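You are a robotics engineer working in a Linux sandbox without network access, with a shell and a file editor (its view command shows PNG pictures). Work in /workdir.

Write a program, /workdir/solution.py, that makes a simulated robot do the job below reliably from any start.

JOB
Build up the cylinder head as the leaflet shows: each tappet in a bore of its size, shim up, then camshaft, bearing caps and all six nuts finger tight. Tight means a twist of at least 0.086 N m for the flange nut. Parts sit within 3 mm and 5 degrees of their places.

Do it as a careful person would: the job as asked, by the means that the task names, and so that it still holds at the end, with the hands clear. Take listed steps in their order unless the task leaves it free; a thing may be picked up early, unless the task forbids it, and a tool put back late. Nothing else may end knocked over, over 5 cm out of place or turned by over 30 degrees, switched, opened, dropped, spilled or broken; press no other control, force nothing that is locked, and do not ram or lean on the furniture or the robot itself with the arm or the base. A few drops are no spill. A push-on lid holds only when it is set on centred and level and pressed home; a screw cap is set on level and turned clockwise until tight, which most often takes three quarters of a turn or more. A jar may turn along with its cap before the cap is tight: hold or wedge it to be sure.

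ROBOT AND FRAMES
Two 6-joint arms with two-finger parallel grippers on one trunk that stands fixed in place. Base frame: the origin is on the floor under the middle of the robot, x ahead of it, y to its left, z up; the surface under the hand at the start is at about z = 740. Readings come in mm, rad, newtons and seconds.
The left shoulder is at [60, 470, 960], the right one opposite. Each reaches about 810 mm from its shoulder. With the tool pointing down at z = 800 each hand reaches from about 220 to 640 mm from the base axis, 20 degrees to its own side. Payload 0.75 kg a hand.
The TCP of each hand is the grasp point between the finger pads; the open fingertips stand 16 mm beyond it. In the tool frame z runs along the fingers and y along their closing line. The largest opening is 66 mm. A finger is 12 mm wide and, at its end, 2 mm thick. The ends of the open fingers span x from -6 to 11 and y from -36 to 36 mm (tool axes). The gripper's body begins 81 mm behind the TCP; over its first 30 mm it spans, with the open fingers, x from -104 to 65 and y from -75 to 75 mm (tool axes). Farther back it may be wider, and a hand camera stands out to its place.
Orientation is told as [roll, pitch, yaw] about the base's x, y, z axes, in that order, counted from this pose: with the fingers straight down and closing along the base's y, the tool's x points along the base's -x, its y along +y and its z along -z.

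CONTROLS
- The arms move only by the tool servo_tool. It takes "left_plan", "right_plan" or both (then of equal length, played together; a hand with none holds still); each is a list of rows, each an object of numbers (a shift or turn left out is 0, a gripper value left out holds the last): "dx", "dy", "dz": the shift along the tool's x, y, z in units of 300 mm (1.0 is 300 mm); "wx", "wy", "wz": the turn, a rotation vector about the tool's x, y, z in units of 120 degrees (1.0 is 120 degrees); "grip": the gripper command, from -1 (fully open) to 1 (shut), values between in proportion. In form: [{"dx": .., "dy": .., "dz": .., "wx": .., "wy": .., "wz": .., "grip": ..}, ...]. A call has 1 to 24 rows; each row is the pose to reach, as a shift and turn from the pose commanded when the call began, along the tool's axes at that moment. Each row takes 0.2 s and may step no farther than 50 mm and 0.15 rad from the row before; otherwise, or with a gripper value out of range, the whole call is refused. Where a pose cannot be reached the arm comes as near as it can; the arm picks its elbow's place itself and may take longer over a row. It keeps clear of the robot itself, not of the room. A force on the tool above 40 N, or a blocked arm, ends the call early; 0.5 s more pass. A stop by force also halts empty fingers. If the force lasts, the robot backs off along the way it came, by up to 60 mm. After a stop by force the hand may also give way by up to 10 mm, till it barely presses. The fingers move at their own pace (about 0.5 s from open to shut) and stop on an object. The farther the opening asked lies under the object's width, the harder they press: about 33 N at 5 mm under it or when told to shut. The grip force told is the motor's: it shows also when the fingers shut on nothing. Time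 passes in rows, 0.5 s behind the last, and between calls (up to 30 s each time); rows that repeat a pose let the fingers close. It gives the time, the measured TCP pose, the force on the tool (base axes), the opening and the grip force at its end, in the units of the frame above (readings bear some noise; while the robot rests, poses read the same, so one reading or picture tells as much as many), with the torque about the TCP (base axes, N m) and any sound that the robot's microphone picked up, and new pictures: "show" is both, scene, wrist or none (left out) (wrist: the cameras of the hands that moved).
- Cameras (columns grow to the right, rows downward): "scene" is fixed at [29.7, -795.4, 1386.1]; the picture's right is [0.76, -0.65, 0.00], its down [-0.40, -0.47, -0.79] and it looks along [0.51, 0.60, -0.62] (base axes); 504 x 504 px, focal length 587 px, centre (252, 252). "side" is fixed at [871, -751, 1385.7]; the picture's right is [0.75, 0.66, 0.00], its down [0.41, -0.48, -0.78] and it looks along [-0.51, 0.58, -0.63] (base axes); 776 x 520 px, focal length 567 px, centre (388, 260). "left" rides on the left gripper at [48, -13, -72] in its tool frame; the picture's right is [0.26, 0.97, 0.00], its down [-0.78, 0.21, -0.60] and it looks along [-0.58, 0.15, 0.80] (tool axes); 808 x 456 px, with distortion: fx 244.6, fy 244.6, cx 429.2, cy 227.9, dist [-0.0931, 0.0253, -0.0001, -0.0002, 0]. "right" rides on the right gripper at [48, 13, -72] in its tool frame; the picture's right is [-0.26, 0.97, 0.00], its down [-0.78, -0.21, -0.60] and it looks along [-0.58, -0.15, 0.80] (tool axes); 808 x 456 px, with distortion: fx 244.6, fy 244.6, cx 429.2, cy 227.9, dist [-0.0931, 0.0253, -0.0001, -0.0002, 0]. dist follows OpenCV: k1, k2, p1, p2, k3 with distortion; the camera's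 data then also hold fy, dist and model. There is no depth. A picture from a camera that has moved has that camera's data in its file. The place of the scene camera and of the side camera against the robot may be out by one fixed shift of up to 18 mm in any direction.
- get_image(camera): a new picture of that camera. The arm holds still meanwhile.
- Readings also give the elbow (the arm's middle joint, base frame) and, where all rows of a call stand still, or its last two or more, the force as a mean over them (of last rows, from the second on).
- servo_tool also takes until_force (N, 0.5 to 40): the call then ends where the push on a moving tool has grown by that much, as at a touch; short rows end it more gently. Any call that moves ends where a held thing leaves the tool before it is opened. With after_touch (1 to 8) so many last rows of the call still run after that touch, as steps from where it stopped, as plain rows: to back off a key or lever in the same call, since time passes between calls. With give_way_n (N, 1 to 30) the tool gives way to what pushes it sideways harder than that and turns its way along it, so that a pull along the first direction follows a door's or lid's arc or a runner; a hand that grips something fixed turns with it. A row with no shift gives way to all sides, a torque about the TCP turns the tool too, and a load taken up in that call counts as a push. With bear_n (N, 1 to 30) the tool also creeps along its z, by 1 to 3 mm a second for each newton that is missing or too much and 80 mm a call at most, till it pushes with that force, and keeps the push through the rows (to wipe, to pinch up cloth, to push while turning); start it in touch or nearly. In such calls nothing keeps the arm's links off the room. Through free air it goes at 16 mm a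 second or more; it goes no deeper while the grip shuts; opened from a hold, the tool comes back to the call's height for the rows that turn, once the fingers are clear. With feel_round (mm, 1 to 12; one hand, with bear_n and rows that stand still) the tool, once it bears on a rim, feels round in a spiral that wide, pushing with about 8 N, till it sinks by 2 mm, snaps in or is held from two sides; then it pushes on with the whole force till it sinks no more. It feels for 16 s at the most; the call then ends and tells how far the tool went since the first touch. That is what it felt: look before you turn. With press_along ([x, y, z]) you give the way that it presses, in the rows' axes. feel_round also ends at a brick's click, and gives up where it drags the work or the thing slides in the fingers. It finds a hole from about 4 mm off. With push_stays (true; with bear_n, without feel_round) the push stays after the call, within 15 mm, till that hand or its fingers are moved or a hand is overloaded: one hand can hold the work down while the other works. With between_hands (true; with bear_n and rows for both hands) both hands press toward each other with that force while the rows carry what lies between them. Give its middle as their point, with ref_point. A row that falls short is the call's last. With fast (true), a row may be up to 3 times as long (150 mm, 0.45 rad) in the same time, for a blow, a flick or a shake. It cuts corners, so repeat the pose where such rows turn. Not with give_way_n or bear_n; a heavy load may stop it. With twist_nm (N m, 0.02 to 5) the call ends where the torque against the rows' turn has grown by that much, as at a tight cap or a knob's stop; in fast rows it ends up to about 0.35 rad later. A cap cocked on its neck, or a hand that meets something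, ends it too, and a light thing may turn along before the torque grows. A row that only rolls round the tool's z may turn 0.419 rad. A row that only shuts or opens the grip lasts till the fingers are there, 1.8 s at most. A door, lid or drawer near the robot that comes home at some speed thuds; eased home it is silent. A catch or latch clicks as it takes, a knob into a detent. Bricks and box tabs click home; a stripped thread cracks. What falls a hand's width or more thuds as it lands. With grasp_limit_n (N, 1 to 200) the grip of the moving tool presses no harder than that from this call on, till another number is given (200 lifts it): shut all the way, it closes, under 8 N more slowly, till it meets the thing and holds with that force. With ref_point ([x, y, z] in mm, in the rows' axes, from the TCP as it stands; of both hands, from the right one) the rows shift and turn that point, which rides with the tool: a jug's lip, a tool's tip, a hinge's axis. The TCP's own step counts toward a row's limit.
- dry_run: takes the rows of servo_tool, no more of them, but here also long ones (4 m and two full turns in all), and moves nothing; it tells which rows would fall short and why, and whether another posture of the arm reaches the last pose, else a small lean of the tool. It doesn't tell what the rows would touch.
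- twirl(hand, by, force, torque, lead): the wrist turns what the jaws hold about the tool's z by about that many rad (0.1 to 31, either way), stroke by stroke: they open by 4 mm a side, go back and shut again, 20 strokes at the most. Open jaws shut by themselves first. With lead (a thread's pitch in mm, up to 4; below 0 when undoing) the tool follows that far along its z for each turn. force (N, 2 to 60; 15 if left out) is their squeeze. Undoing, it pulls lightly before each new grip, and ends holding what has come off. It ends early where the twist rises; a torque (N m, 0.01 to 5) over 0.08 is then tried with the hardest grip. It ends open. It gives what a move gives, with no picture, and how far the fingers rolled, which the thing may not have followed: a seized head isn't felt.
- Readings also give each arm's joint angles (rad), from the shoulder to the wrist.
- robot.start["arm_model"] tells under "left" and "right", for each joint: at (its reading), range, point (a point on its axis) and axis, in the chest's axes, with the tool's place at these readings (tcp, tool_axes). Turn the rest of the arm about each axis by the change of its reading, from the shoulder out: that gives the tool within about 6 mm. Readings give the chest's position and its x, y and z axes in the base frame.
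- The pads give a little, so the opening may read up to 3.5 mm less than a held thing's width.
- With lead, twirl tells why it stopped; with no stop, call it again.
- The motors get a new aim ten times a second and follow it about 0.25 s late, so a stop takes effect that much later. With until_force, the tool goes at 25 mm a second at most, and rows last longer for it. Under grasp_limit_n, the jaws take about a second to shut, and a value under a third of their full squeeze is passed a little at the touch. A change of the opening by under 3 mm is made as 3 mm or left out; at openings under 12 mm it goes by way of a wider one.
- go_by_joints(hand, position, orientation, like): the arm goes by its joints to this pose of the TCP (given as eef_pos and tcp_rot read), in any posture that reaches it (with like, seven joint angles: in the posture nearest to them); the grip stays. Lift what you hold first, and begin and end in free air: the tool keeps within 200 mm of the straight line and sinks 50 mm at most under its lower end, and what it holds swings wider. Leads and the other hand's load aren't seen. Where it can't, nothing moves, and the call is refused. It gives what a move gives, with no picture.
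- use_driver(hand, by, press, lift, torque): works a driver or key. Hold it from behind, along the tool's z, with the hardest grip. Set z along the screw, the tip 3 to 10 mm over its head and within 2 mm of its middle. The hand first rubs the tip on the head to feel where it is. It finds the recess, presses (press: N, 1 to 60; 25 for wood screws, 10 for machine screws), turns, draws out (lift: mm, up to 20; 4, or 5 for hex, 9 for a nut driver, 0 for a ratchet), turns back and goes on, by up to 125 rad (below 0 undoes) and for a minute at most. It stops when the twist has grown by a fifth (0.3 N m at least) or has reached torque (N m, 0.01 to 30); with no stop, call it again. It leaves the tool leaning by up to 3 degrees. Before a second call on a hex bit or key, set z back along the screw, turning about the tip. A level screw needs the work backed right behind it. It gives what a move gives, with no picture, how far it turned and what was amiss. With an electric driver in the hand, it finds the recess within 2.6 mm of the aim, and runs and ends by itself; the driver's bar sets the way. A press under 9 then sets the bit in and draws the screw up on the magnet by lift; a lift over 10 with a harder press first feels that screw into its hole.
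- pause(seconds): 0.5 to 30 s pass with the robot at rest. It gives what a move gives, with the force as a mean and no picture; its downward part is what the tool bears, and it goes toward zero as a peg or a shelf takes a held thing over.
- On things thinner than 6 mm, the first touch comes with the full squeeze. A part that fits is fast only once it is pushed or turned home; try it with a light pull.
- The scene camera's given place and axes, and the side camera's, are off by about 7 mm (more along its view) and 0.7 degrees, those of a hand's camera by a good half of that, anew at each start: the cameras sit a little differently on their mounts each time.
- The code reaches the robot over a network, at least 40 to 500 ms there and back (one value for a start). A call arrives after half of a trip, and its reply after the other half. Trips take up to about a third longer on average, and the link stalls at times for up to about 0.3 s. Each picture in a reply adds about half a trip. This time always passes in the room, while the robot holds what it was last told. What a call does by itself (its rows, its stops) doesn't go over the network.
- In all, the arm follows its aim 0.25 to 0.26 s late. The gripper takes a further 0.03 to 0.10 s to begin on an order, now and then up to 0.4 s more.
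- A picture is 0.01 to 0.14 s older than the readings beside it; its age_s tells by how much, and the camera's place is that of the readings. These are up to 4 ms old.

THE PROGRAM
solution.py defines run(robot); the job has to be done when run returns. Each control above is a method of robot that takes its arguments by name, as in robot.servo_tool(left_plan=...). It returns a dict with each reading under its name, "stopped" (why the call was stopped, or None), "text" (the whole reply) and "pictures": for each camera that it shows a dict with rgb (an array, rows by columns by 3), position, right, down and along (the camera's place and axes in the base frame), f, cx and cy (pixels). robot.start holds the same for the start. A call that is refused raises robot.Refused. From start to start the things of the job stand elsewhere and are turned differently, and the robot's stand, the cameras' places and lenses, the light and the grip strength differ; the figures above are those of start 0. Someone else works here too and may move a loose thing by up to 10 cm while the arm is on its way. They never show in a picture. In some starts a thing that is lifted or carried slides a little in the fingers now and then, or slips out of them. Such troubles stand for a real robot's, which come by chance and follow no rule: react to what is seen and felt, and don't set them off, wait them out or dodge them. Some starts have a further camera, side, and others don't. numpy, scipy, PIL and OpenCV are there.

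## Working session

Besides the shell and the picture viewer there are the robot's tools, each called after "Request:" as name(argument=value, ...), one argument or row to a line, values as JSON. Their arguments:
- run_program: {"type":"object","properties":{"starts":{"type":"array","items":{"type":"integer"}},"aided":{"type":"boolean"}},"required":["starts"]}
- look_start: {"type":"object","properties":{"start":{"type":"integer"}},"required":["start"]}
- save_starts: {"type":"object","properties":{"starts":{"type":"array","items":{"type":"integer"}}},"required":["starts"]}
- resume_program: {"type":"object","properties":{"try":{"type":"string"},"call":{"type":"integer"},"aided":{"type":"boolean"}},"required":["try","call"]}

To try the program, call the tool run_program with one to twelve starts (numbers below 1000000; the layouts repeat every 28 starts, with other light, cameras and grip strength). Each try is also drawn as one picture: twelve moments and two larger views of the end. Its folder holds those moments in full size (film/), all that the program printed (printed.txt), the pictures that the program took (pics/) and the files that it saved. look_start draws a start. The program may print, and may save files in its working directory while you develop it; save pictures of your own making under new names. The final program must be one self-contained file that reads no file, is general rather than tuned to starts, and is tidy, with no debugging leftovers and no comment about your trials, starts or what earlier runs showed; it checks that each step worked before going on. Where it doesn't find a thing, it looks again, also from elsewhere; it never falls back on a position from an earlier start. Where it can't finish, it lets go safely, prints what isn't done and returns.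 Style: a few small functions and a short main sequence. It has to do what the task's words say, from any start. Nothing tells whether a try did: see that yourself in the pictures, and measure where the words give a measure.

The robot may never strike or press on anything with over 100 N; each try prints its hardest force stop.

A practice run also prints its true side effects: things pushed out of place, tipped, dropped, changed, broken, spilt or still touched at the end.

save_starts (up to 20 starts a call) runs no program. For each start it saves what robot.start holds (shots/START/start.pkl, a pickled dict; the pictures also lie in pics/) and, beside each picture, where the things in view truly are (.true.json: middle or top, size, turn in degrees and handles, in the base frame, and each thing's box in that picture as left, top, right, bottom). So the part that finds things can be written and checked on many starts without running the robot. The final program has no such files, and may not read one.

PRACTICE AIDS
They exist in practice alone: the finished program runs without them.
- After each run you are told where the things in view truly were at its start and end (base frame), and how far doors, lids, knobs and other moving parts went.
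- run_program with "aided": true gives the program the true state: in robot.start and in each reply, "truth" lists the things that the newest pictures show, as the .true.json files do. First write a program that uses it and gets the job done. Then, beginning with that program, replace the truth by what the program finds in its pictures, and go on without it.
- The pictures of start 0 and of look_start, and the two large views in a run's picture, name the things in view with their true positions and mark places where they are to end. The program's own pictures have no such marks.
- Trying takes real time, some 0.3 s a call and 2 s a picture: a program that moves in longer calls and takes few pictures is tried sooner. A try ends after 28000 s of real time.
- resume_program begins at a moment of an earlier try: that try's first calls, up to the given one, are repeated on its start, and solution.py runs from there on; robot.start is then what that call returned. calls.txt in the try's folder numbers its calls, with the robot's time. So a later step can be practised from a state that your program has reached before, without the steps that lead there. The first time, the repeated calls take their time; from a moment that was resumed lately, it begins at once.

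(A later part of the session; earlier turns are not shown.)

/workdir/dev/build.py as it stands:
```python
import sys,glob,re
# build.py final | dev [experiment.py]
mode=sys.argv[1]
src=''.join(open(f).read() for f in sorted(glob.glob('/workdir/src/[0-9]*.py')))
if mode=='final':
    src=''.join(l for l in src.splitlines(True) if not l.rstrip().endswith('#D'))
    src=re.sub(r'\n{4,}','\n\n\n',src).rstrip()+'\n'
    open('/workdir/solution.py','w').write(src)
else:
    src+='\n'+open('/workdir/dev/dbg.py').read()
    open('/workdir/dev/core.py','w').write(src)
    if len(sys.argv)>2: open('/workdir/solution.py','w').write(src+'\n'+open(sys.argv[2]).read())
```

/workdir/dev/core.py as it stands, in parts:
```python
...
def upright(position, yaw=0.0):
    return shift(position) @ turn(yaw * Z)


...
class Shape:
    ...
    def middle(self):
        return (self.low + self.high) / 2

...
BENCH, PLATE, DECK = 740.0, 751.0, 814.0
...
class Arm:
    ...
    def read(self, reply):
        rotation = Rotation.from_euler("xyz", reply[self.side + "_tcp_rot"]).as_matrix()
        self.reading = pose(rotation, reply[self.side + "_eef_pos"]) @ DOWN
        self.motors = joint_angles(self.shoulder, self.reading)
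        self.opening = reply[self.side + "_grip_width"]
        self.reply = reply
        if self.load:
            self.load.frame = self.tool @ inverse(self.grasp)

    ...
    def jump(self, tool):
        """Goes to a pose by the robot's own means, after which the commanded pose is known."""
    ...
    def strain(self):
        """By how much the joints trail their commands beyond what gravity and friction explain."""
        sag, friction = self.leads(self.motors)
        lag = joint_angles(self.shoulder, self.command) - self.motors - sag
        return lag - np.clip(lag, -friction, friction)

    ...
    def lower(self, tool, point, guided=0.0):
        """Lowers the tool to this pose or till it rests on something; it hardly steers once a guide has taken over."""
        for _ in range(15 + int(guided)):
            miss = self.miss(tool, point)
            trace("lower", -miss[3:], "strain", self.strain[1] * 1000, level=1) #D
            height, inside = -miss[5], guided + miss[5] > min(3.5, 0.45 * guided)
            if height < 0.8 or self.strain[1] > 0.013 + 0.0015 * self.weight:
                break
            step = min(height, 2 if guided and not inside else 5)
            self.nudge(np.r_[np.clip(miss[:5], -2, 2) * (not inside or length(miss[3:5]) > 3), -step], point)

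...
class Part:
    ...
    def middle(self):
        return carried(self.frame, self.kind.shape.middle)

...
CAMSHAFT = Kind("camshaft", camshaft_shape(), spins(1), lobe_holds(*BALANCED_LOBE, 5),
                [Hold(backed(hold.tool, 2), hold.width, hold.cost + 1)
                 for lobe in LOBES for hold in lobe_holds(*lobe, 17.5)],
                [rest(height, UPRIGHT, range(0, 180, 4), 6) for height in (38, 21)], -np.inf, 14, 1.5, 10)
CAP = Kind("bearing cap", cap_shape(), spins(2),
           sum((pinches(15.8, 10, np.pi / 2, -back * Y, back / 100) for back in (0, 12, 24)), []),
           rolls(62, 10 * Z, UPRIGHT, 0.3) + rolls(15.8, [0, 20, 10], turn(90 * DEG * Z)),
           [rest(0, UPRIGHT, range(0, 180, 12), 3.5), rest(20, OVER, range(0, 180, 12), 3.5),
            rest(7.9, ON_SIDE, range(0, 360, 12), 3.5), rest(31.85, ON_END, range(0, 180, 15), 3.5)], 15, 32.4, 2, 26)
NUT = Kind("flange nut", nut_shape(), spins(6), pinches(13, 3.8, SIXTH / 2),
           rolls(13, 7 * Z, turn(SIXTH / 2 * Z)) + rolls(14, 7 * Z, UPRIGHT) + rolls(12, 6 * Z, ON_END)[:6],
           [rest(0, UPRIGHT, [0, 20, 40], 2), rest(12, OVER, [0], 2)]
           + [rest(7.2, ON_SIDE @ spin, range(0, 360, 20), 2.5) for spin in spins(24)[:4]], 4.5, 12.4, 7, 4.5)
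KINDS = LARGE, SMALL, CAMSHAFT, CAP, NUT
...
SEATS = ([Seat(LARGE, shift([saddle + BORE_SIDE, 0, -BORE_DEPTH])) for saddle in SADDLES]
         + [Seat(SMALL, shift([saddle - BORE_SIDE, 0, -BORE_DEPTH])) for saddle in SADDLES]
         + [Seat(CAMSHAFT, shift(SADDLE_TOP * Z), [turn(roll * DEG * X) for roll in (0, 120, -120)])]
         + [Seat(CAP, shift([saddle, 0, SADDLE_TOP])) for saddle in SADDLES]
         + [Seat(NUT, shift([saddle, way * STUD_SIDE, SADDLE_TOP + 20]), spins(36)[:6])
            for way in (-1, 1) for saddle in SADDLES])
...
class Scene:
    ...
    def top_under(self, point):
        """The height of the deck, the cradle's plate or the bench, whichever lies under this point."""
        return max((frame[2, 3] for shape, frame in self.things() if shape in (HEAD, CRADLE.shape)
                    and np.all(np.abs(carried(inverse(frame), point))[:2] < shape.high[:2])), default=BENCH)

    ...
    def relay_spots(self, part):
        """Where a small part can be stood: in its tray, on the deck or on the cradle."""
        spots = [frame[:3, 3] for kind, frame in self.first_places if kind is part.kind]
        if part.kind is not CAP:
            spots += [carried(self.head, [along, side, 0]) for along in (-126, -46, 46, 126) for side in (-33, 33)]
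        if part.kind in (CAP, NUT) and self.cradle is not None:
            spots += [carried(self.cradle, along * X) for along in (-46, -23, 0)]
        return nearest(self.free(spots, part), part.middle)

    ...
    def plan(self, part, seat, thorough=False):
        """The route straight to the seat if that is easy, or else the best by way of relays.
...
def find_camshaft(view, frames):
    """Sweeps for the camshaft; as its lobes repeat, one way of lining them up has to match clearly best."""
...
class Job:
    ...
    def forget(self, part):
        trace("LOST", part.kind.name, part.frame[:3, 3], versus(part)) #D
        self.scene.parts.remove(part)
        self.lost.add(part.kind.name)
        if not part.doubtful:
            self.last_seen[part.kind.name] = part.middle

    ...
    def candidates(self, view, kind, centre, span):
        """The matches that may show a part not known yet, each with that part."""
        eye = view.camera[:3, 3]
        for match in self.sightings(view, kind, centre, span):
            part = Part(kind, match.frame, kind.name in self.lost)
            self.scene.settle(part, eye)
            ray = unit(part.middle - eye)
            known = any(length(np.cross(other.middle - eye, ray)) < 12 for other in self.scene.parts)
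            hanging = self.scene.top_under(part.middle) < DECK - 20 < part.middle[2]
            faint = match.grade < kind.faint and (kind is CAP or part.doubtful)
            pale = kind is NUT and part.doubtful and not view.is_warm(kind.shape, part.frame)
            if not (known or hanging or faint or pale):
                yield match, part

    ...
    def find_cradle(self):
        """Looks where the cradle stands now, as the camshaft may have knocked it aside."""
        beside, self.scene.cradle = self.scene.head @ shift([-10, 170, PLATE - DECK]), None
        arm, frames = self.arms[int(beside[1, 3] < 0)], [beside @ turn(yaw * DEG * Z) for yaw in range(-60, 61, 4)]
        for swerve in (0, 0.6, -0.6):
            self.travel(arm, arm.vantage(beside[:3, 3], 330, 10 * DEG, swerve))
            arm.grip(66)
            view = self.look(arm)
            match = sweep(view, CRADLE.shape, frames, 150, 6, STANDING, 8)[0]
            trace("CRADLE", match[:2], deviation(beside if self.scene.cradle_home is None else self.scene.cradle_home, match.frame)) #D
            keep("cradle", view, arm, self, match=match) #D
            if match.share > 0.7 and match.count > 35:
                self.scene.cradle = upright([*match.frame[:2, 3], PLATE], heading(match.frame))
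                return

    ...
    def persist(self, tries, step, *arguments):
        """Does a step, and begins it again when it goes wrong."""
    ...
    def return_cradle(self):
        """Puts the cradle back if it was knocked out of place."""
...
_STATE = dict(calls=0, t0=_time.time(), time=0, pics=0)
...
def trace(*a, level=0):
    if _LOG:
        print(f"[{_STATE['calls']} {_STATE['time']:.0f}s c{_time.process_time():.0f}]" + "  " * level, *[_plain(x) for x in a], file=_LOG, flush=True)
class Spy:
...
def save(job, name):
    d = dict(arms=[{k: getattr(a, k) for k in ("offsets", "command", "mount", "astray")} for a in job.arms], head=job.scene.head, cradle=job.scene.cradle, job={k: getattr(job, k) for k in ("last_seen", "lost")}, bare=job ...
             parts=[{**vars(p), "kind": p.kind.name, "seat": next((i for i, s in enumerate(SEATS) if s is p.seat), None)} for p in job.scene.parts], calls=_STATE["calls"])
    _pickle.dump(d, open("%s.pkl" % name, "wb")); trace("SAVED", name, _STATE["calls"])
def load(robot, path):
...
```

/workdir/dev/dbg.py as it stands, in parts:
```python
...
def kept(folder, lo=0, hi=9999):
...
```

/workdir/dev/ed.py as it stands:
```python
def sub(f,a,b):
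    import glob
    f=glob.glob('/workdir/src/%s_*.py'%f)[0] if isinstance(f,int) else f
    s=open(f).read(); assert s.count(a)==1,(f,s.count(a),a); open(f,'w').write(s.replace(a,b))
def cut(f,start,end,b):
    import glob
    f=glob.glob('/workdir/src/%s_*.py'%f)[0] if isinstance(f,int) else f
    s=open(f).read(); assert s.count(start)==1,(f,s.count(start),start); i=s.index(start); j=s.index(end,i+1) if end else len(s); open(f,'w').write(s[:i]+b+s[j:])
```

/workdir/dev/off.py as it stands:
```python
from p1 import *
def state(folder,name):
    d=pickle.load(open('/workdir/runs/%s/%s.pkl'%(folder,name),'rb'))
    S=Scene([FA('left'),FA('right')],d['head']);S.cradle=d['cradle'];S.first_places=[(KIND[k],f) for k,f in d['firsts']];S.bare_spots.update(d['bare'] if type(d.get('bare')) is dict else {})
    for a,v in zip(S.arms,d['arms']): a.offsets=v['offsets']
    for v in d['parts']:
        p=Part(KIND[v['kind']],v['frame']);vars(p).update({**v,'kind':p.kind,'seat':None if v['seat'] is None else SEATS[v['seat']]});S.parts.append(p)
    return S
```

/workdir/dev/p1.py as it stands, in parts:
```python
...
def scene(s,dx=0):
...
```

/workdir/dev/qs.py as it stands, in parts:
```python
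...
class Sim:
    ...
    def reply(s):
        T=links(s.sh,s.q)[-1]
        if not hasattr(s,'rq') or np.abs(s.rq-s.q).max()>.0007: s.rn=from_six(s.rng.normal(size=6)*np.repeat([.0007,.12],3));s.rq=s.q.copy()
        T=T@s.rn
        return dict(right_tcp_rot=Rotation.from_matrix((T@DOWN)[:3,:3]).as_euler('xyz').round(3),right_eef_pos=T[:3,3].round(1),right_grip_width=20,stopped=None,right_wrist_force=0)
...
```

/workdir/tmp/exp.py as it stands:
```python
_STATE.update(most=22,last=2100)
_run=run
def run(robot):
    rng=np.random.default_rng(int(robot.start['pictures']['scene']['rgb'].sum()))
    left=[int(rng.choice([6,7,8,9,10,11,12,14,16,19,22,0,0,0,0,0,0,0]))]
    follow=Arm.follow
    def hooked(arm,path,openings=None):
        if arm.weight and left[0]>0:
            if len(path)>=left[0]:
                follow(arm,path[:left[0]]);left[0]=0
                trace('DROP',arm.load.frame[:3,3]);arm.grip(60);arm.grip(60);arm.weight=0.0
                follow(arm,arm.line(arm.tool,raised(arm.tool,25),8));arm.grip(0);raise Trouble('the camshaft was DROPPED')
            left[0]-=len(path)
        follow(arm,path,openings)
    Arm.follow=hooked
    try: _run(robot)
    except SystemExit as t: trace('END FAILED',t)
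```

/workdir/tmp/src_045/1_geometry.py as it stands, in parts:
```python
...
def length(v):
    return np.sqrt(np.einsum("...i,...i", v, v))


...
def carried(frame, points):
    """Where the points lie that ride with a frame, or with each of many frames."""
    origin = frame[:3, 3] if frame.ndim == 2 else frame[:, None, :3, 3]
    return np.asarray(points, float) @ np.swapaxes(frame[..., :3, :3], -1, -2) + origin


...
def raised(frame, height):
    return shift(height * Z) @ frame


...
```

View /workdir/tmp/z.png

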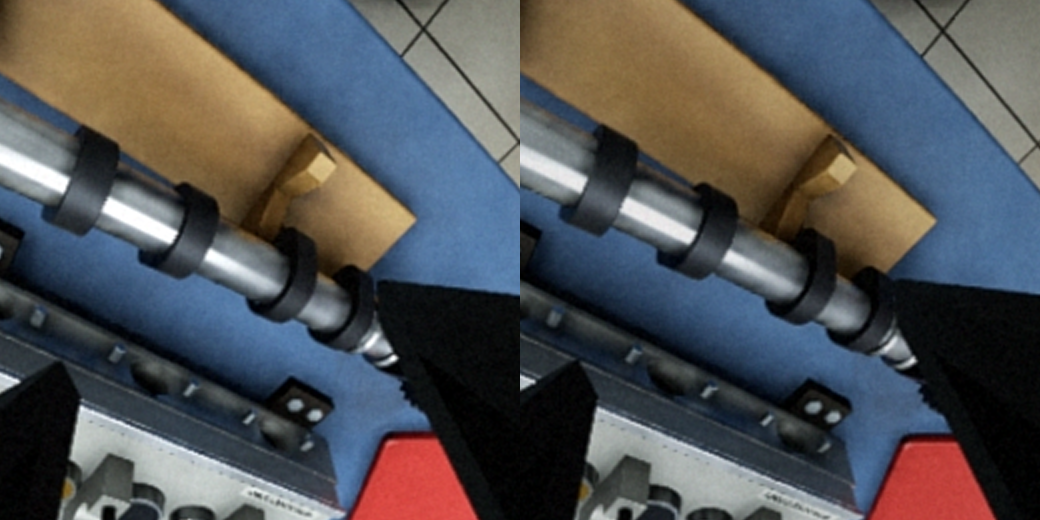

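```bash
cd /workdir && cat > tmp/e.py <<'E'
from ed import *
sub(7,"hanging = self.scene.top_under(part.middle) < DECK - 20 < part.middle[2]","hanging = kind is not CAMSHAFT and self.scene.top_under(part.middle) < DECK - 20 < part.middle[2]")
sub(7,"if match.share > 0.7 and match.count > 35:","if match.share > 0.85 and match.count > 35:")
sub(5,"4.5, 12.4, 7, 4.5)","4.5, 12.4, 7, 3.7)")
sub(4,"""            if height < 0.8 or self.strain[1] > 0.013 + 0.0015 * self.weight:""","""            if height < 0.8 or self.strain[1] > 0.013 + 0.0015 * self.weight or self.force > 25:""")
sub(4,"""        self.opening = reply[self.side + "_grip_width"]
        self.reply = reply
""","""        self.opening, self.force = reply[self.side + "_grip_width"], length(reply[self.side + "_wrist_force"])
        self.reply = reply #D
""")
sub(6,'''        """Where a small part can be stood: in its tray, on the deck or on the cradle."""''','''        """Where a small part can be stood: in its tray, on the deck, and on the cradle or where that has left."""''')
sub(6,"""        if part.kind in (CAP, NUT) and self.cradle is not None:
            spots += [carried(self.cradle, along * X) for along in (-46, -23, 0)]
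""","""        if part.kind in (CAP, NUT) and self.cradle_home is not None:
            stand = raised(self.cradle_home, BENCH + 2 - PLATE) if self.cradle is None else self.cradle
            spots += [carried(stand, along * X) for along in (-46, -23, 0)]
""")
E
grep -n "self.reply\|\.reply" src/*.py dev/dbg.py | cut -c1-140; grep -n "def length" -A3 src/1_geometry.py
```

```text
src/4_arm.py:68:        self.reply = reply
src/4_arm.py:137:            trace("send", self.side, len(rows), "at", self.tool[:3, 3].round(1), "e", ((joint_angles(self.shoulder, self.co
src/4_arm.py:138:            if self.reply["stopped"]:
src/4_arm.py:140:                raise Trouble(self.reply["stopped"])
src/4_arm.py:181:        self.astray = bool(self.reply["stopped"])
src/4_arm.py:248:            trace("fine", self.opening, self.reply[self.side + "_moment"], level=1) #D
35:def length(v):
36-    return np.sqrt(np.einsum("...i,...i", v, v))
37-
38-
```

```bash
cd /workdir && sed -i 's/self.reply = reply #D/self.reply = reply/' tmp/e.py && dev/py ../tmp/e.py && python3 dev/build.py dev && cat > tmp/a.py <<'E'
from off import *
S=state('045_start176','seat5')
v=[v for v in kept('/tmp/store/045_start176',442,442)][0]
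frames=[upright([*v.info['centre'],BENCH+2+38],y) for y in np.radians(range(0,180,4))]
m=find_camshaft(v,np.array(frames))[0]
part=next(p for p in S.parts if p.kind is CAMSHAFT);part.frame=m.frame
print(part.middle)
r=S.plan(part,SEATS[6]);print(r.cost,r.drags)
E
dev/py ../tmp/a.py; grep -n "cradle" dev/dbg.py dev/p1.py | cut -c1-200
```

```text
[397.94 -50.53 795.58]
4.2565645337357285 False
dev/dbg.py:37:             tool=arm.tool, opening=arm.opening, side=arm.side, head=job.scene.head, cradle=job.scene.cradle, parts=[(KINDS.index(p.kind) if 0 else p.kind.name, p.frame) for p in job.sce
dev/dbg.py:65:    d = dict(arms=[{k: getattr(a, k) for k in ("offsets", "command", "mount", "astray")} for a in job.arms], head=job.scene.head, cradle=job.scene.cradle, job={k: getattr(job, k) for k i
dev/dbg.py:74:    job.scene.head = d["head"]; job.scene.cradle = job.scene.cradle_home = d["cradle"]; job.scene.bare_spots.update(d["bare"] if type(d.get("bare")) is dict else {}); vars(job).update(d[
dev/p1.py:14:            S.cradle=upright([*F[:2,3],PLATE],heading(F)) if t['centre'][2]>775 else upright([H[0,3]-167,H[1,3]-10,PLATE],90*DEG)
```

```bash
cd /workdir && cat dev/y10.py dev/res.sh dev/go.sh; sed -n 68,84p dev/dbg.py | cut -c1-330; grep -n "^\[43[0-4] " runs/045_start176/trace.txt | cut -c1-150; grep SAVED runs/045_start191/trace.txt
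```

```text
_STATE.update(most=8,last=500)
def run(robot):
    pics={}
    for s in ('left','right'):
        r=robot.get_image(camera=s);pics[s]=r['pictures'][s]
    robot.start['pictures']=pics
    robot=Spy(robot);job=Job(robot);job.calibrate()
    for seat in SEATS[:6]:
        p=Part(seat.kind,job.scene.head@seat.frame);p.seat=seat;job.scene.parts.append(p)
    job.scene.add(Part(CAMSHAFT,upright([458,-137,779],90*DEG)))
    for kind in (CAP,NUT): job.search(kind,4)
    for arm in job.arms: job.find_bare_spot(arm)
    job.forget(job.scene.parts[6])
    save(job,'seat5')
    try:
        job.persist(6,job.fill,SEATS[6]);save(job,'seat6');job.return_cradle()
    except (Trouble,SystemExit) as t: trace('FAILED',t)
    trace('END')
# sh res.sh FOLDER STATE first last most calls [extra.py]
cat > /workdir/dev/y4.py <<F
_STATE.update(most=$5,last=$6)
def run(robot):
    robot=Spy(robot);job=load(robot,'/workdir/runs/$1/$2.pkl')
    try:
        for i in range($3,$4):
            job.persist(15,job.fill,SEATS[i]);save(job,'seat%d'%i)
    except (Trouble,SystemExit) as t: trace('END',t)
F
[ -n "$7" ] && cat /workdir/dev/$7 >> /workdir/dev/y4.py
sh /workdir/dev/go.sh y4.py; grep "SAVED $2 " /workdir/runs/$1/trace.txt
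cd /workdir; cat dev/lab.py dev/$1 > tmp/exp.py; python3 dev/build.py dev tmp/exp.py; python3 -m py_compile solution.py && echo built
def load(robot, path):
    d = _pickle.load(open(path, "rb"))
    robot.start.setdefault("pictures", {})
    for s in ("left", "right"): robot.start["pictures"].setdefault(s, dict(right=X, down=Y, along=Z, position=Z))
    job = Job(robot); arms = job.arms; _STATE["calls"] = d["calls"]
    for a, v in zip(arms, d["arms"]): vars(a).update(v)
    job.scene.head = d["head"]; job.scene.cradle = job.scene.cradle_home = d["cradle"]; job.scene.bare_spots.update(d["bare"] if type(d.get("bare")) is dict else {}); vars(job).update(d["job"]); job.scene.first_places = [(KIND[k], f) for k, f in d["firsts"]]
    for v in d["parts"]:
        p = Part(KIND[v["kind"]], v["frame"]); vars(p).update({**v, "kind": p.kind, "seat": None if v["seat"] is None else SEATS[v["seat"]]}); job.scene.parts.append(p)
    return job
def _troubled(job, trouble):
    _STATE["troubles"] = _STATE.get("troubles", 0) + 1
    r = job.arms[0].robot.get_image(camera="scene")
    if _STATE["troubles"] > _STATE.get("most", 12) or _STATE["calls"] > _STATE.get("last", 2000): raise SystemExit("too many troubles")
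Job.troubled = _troubled
def things(truth, name):
    return sorted({tuple(t["centre"]): t for t in truth if name in t["name"]}.values(), key=lambda t: t["centre"])
752:[430 667s c72]     send right 1 at [393 -43.8 839.2] e [-1 -45 -15 -3 3 4] q [926 548 1600 -151 609 -557] w 60.0 F [-0.9, -0.4, -4.7] 
753:[431 669s c72]     send right 4 at [393.6 -44 865.1] e [0 -46 -12 4 -1 -8] q [926 504 1577 -139 675 -571] w 60.0 F [-0.9, -0.6, -4.1] 
754:[432 670s c72]     send right 1 at [392.4 -43.5 865.9] e [-1 -44 -11 -2 -5 2] q [927 503 1576 -132 678 -580] w 0.0 F [-0.6, -0.7, -3.9] 
755:[432 670s c72] TROUBLE the camshaft was DROPPED
756:[433 670s c72] LOST camshaft [399.1 -69.6 858.1] TRUE [395.0, -56.0, 797.0] yaw -89.0 tilt 12 off [ 3.4  6.6 61.3]
757:[433 670s c72]   cross right 780 [374.9 -100.1 919.6]
758:[434 673s c72]     send right 10 at [374.4 -99.9 920.6] e [-4 -40 -19 3 7 3] q [850 379 1527 18 1088 -4] w 0.0 F [-0.8, 0.2, -4.5] 
[55 121s c33] SAVED found 55
[120 236s c44] SAVED seat0 120
[162 297s c49] SAVED seat1 162
[203 358s c51] SAVED seat2 203
[284 500s c59] SAVED seat3 284
[370 642s c66] SAVED seat4 370
[400 690s c71] SAVED seat5 400
[541 928s c135] SAVED seat6 541
[577 970s c137] SAVED seat7 577
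[613 1016s c140] SAVED seat8 613
```

```bash
cd /workdir && cat > dev/y13.py <<'E'
_STATE.update(most=10,last=2000)
def run(robot):
    robot=Spy(robot);job=load(robot,'/workdir/runs/045_start176/seat5.pkl')
    for a in job.arms: a.command=a.reading;a.jump(a.tool)
    job.forget(next(p for p in job.scene.parts if p.kind is CAMSHAFT))
    try:
        job.persist(8,job.fill,SEATS[6]);save(job,'seat6');job.return_cradle()
    except (Trouble,SystemExit) as t: trace('FAILED',t)
    trace('END')
E
sh dev/go.sh y13.py; sed -n 430,434p runs/045_start176/calls.txt | cut -c1-150
```

```text
built
430 667.4 s servo_tool
431 668.8 s servo_tool
432 669.9 s servo_tool
433 670.1 s get_image
434 672.7 s servo_tool
```

Request:
resume_program(
  try="045_start176",
  call=433,
  aided=true,
)

```text
start 176: the program ran to its end; ended at 819 s after 64 calls; force stops 0; side effects: none; picture: runs/046_start176/film.png
truly, at the start (base frame, mm): large tappet middle [495.0, 288.0, 757.0], turned -57.0 degrees; small tappet middle [533.0, 229.0, 757.0], turned -57.0 degrees; large tappet middle [481.0, 195.0, 757.0], turned -57.0 degrees; small tappet middle [547.0, 321.0, 757.0], turned -57.0 degrees; large tappet middle [443.0, 254.0, 757.0], turned -57.0 degrees; small tappet middle [585.0, 262.0, 757.0], turned -57.0 degrees; camshaft middle [371.0, -91.0, 780.0], turned -89.0 degrees; bearing cap middle [647.0, -370.0, 754.0], turned -109.0 degrees; bearing cap middle [628.0, -425.0, 754.0], turned -109.0 degrees; bearing cap middle [609.0, -479.0, 754.0], turned -109.0 degrees; flange nut middle [572.0, -344.0, 750.0], turned -109.0 degrees; flange nut middle [529.0, -329.0, 750.0], turned -109.0 degrees; flange nut middle [553.0, -399.0, 750.0],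 turned -109.0 degrees; flange nut middle [510.0, -383.0, 750.0], turned -109.0 degrees; flange nut middle [534.0, -453.0, 750.0], turned -109.0 degrees; flange nut middle [491.0, -438.0, 750.0], turned -109.0 degrees
truly, at the end (base frame, mm): large tappet middle [550.0, 58.0, 811.0], turned -170.0 degrees; small tappet middle [550.0, -178.0, 811.0], turned -71.0 degrees; large tappet middle [550.0, -126.0, 811.0], turned -39.0 degrees; small tappet middle [550.0, 6.0, 811.0], turned 39.0 degrees; large tappet middle [550.0, -34.0, 811.0], turned -16.0 degrees; small tappet middle [550.0, -86.0, 811.0], turned 16.0 degrees; camshaft middle [550.0, -42.0, 842.0], turned -90.0 degrees; bearing cap middle [647.0, -370.0, 754.0], turned -109.0 degrees; bearing cap middle [628.0, -425.0, 754.0], turned -109.0 degrees; bearing cap middle [609.0, -479.0, 754.0], turned -109.0 degrees; flange nut middle [572.0, -344.0, 750.0], turned -109.0 degrees; flange nut middle [529.0, -329.0, 750.0], turned -109.0 degrees; flange nut middle [553.0, -399.0, 750.0], turned -109.0 degrees; flange nut middle [510.0, -383.0, 750.0], turned -109.0 degrees; flange nut middle [534.0, -453.0, 750.0], turned -109.0 degrees; flange nut middle [491.0, -438.0, 750.0], turned -109.0 degrees
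```

```bash
cd /workdir && python3 dev/build.py final && python3 -m py_compile solution.py && wc -l solution.py && awk 'length>120' solution.py | wc -l; grep -n "trace\|#D\|keep(\|save(\|truth\|open(" solution.py; python3 -m pyflakes solution.py 2>/dev/null; cp solution.py tmp/final_047.py; rm -rf tmp/src_047; cp -r src tmp/src_047
```

```text
1818 solution.py
0
```

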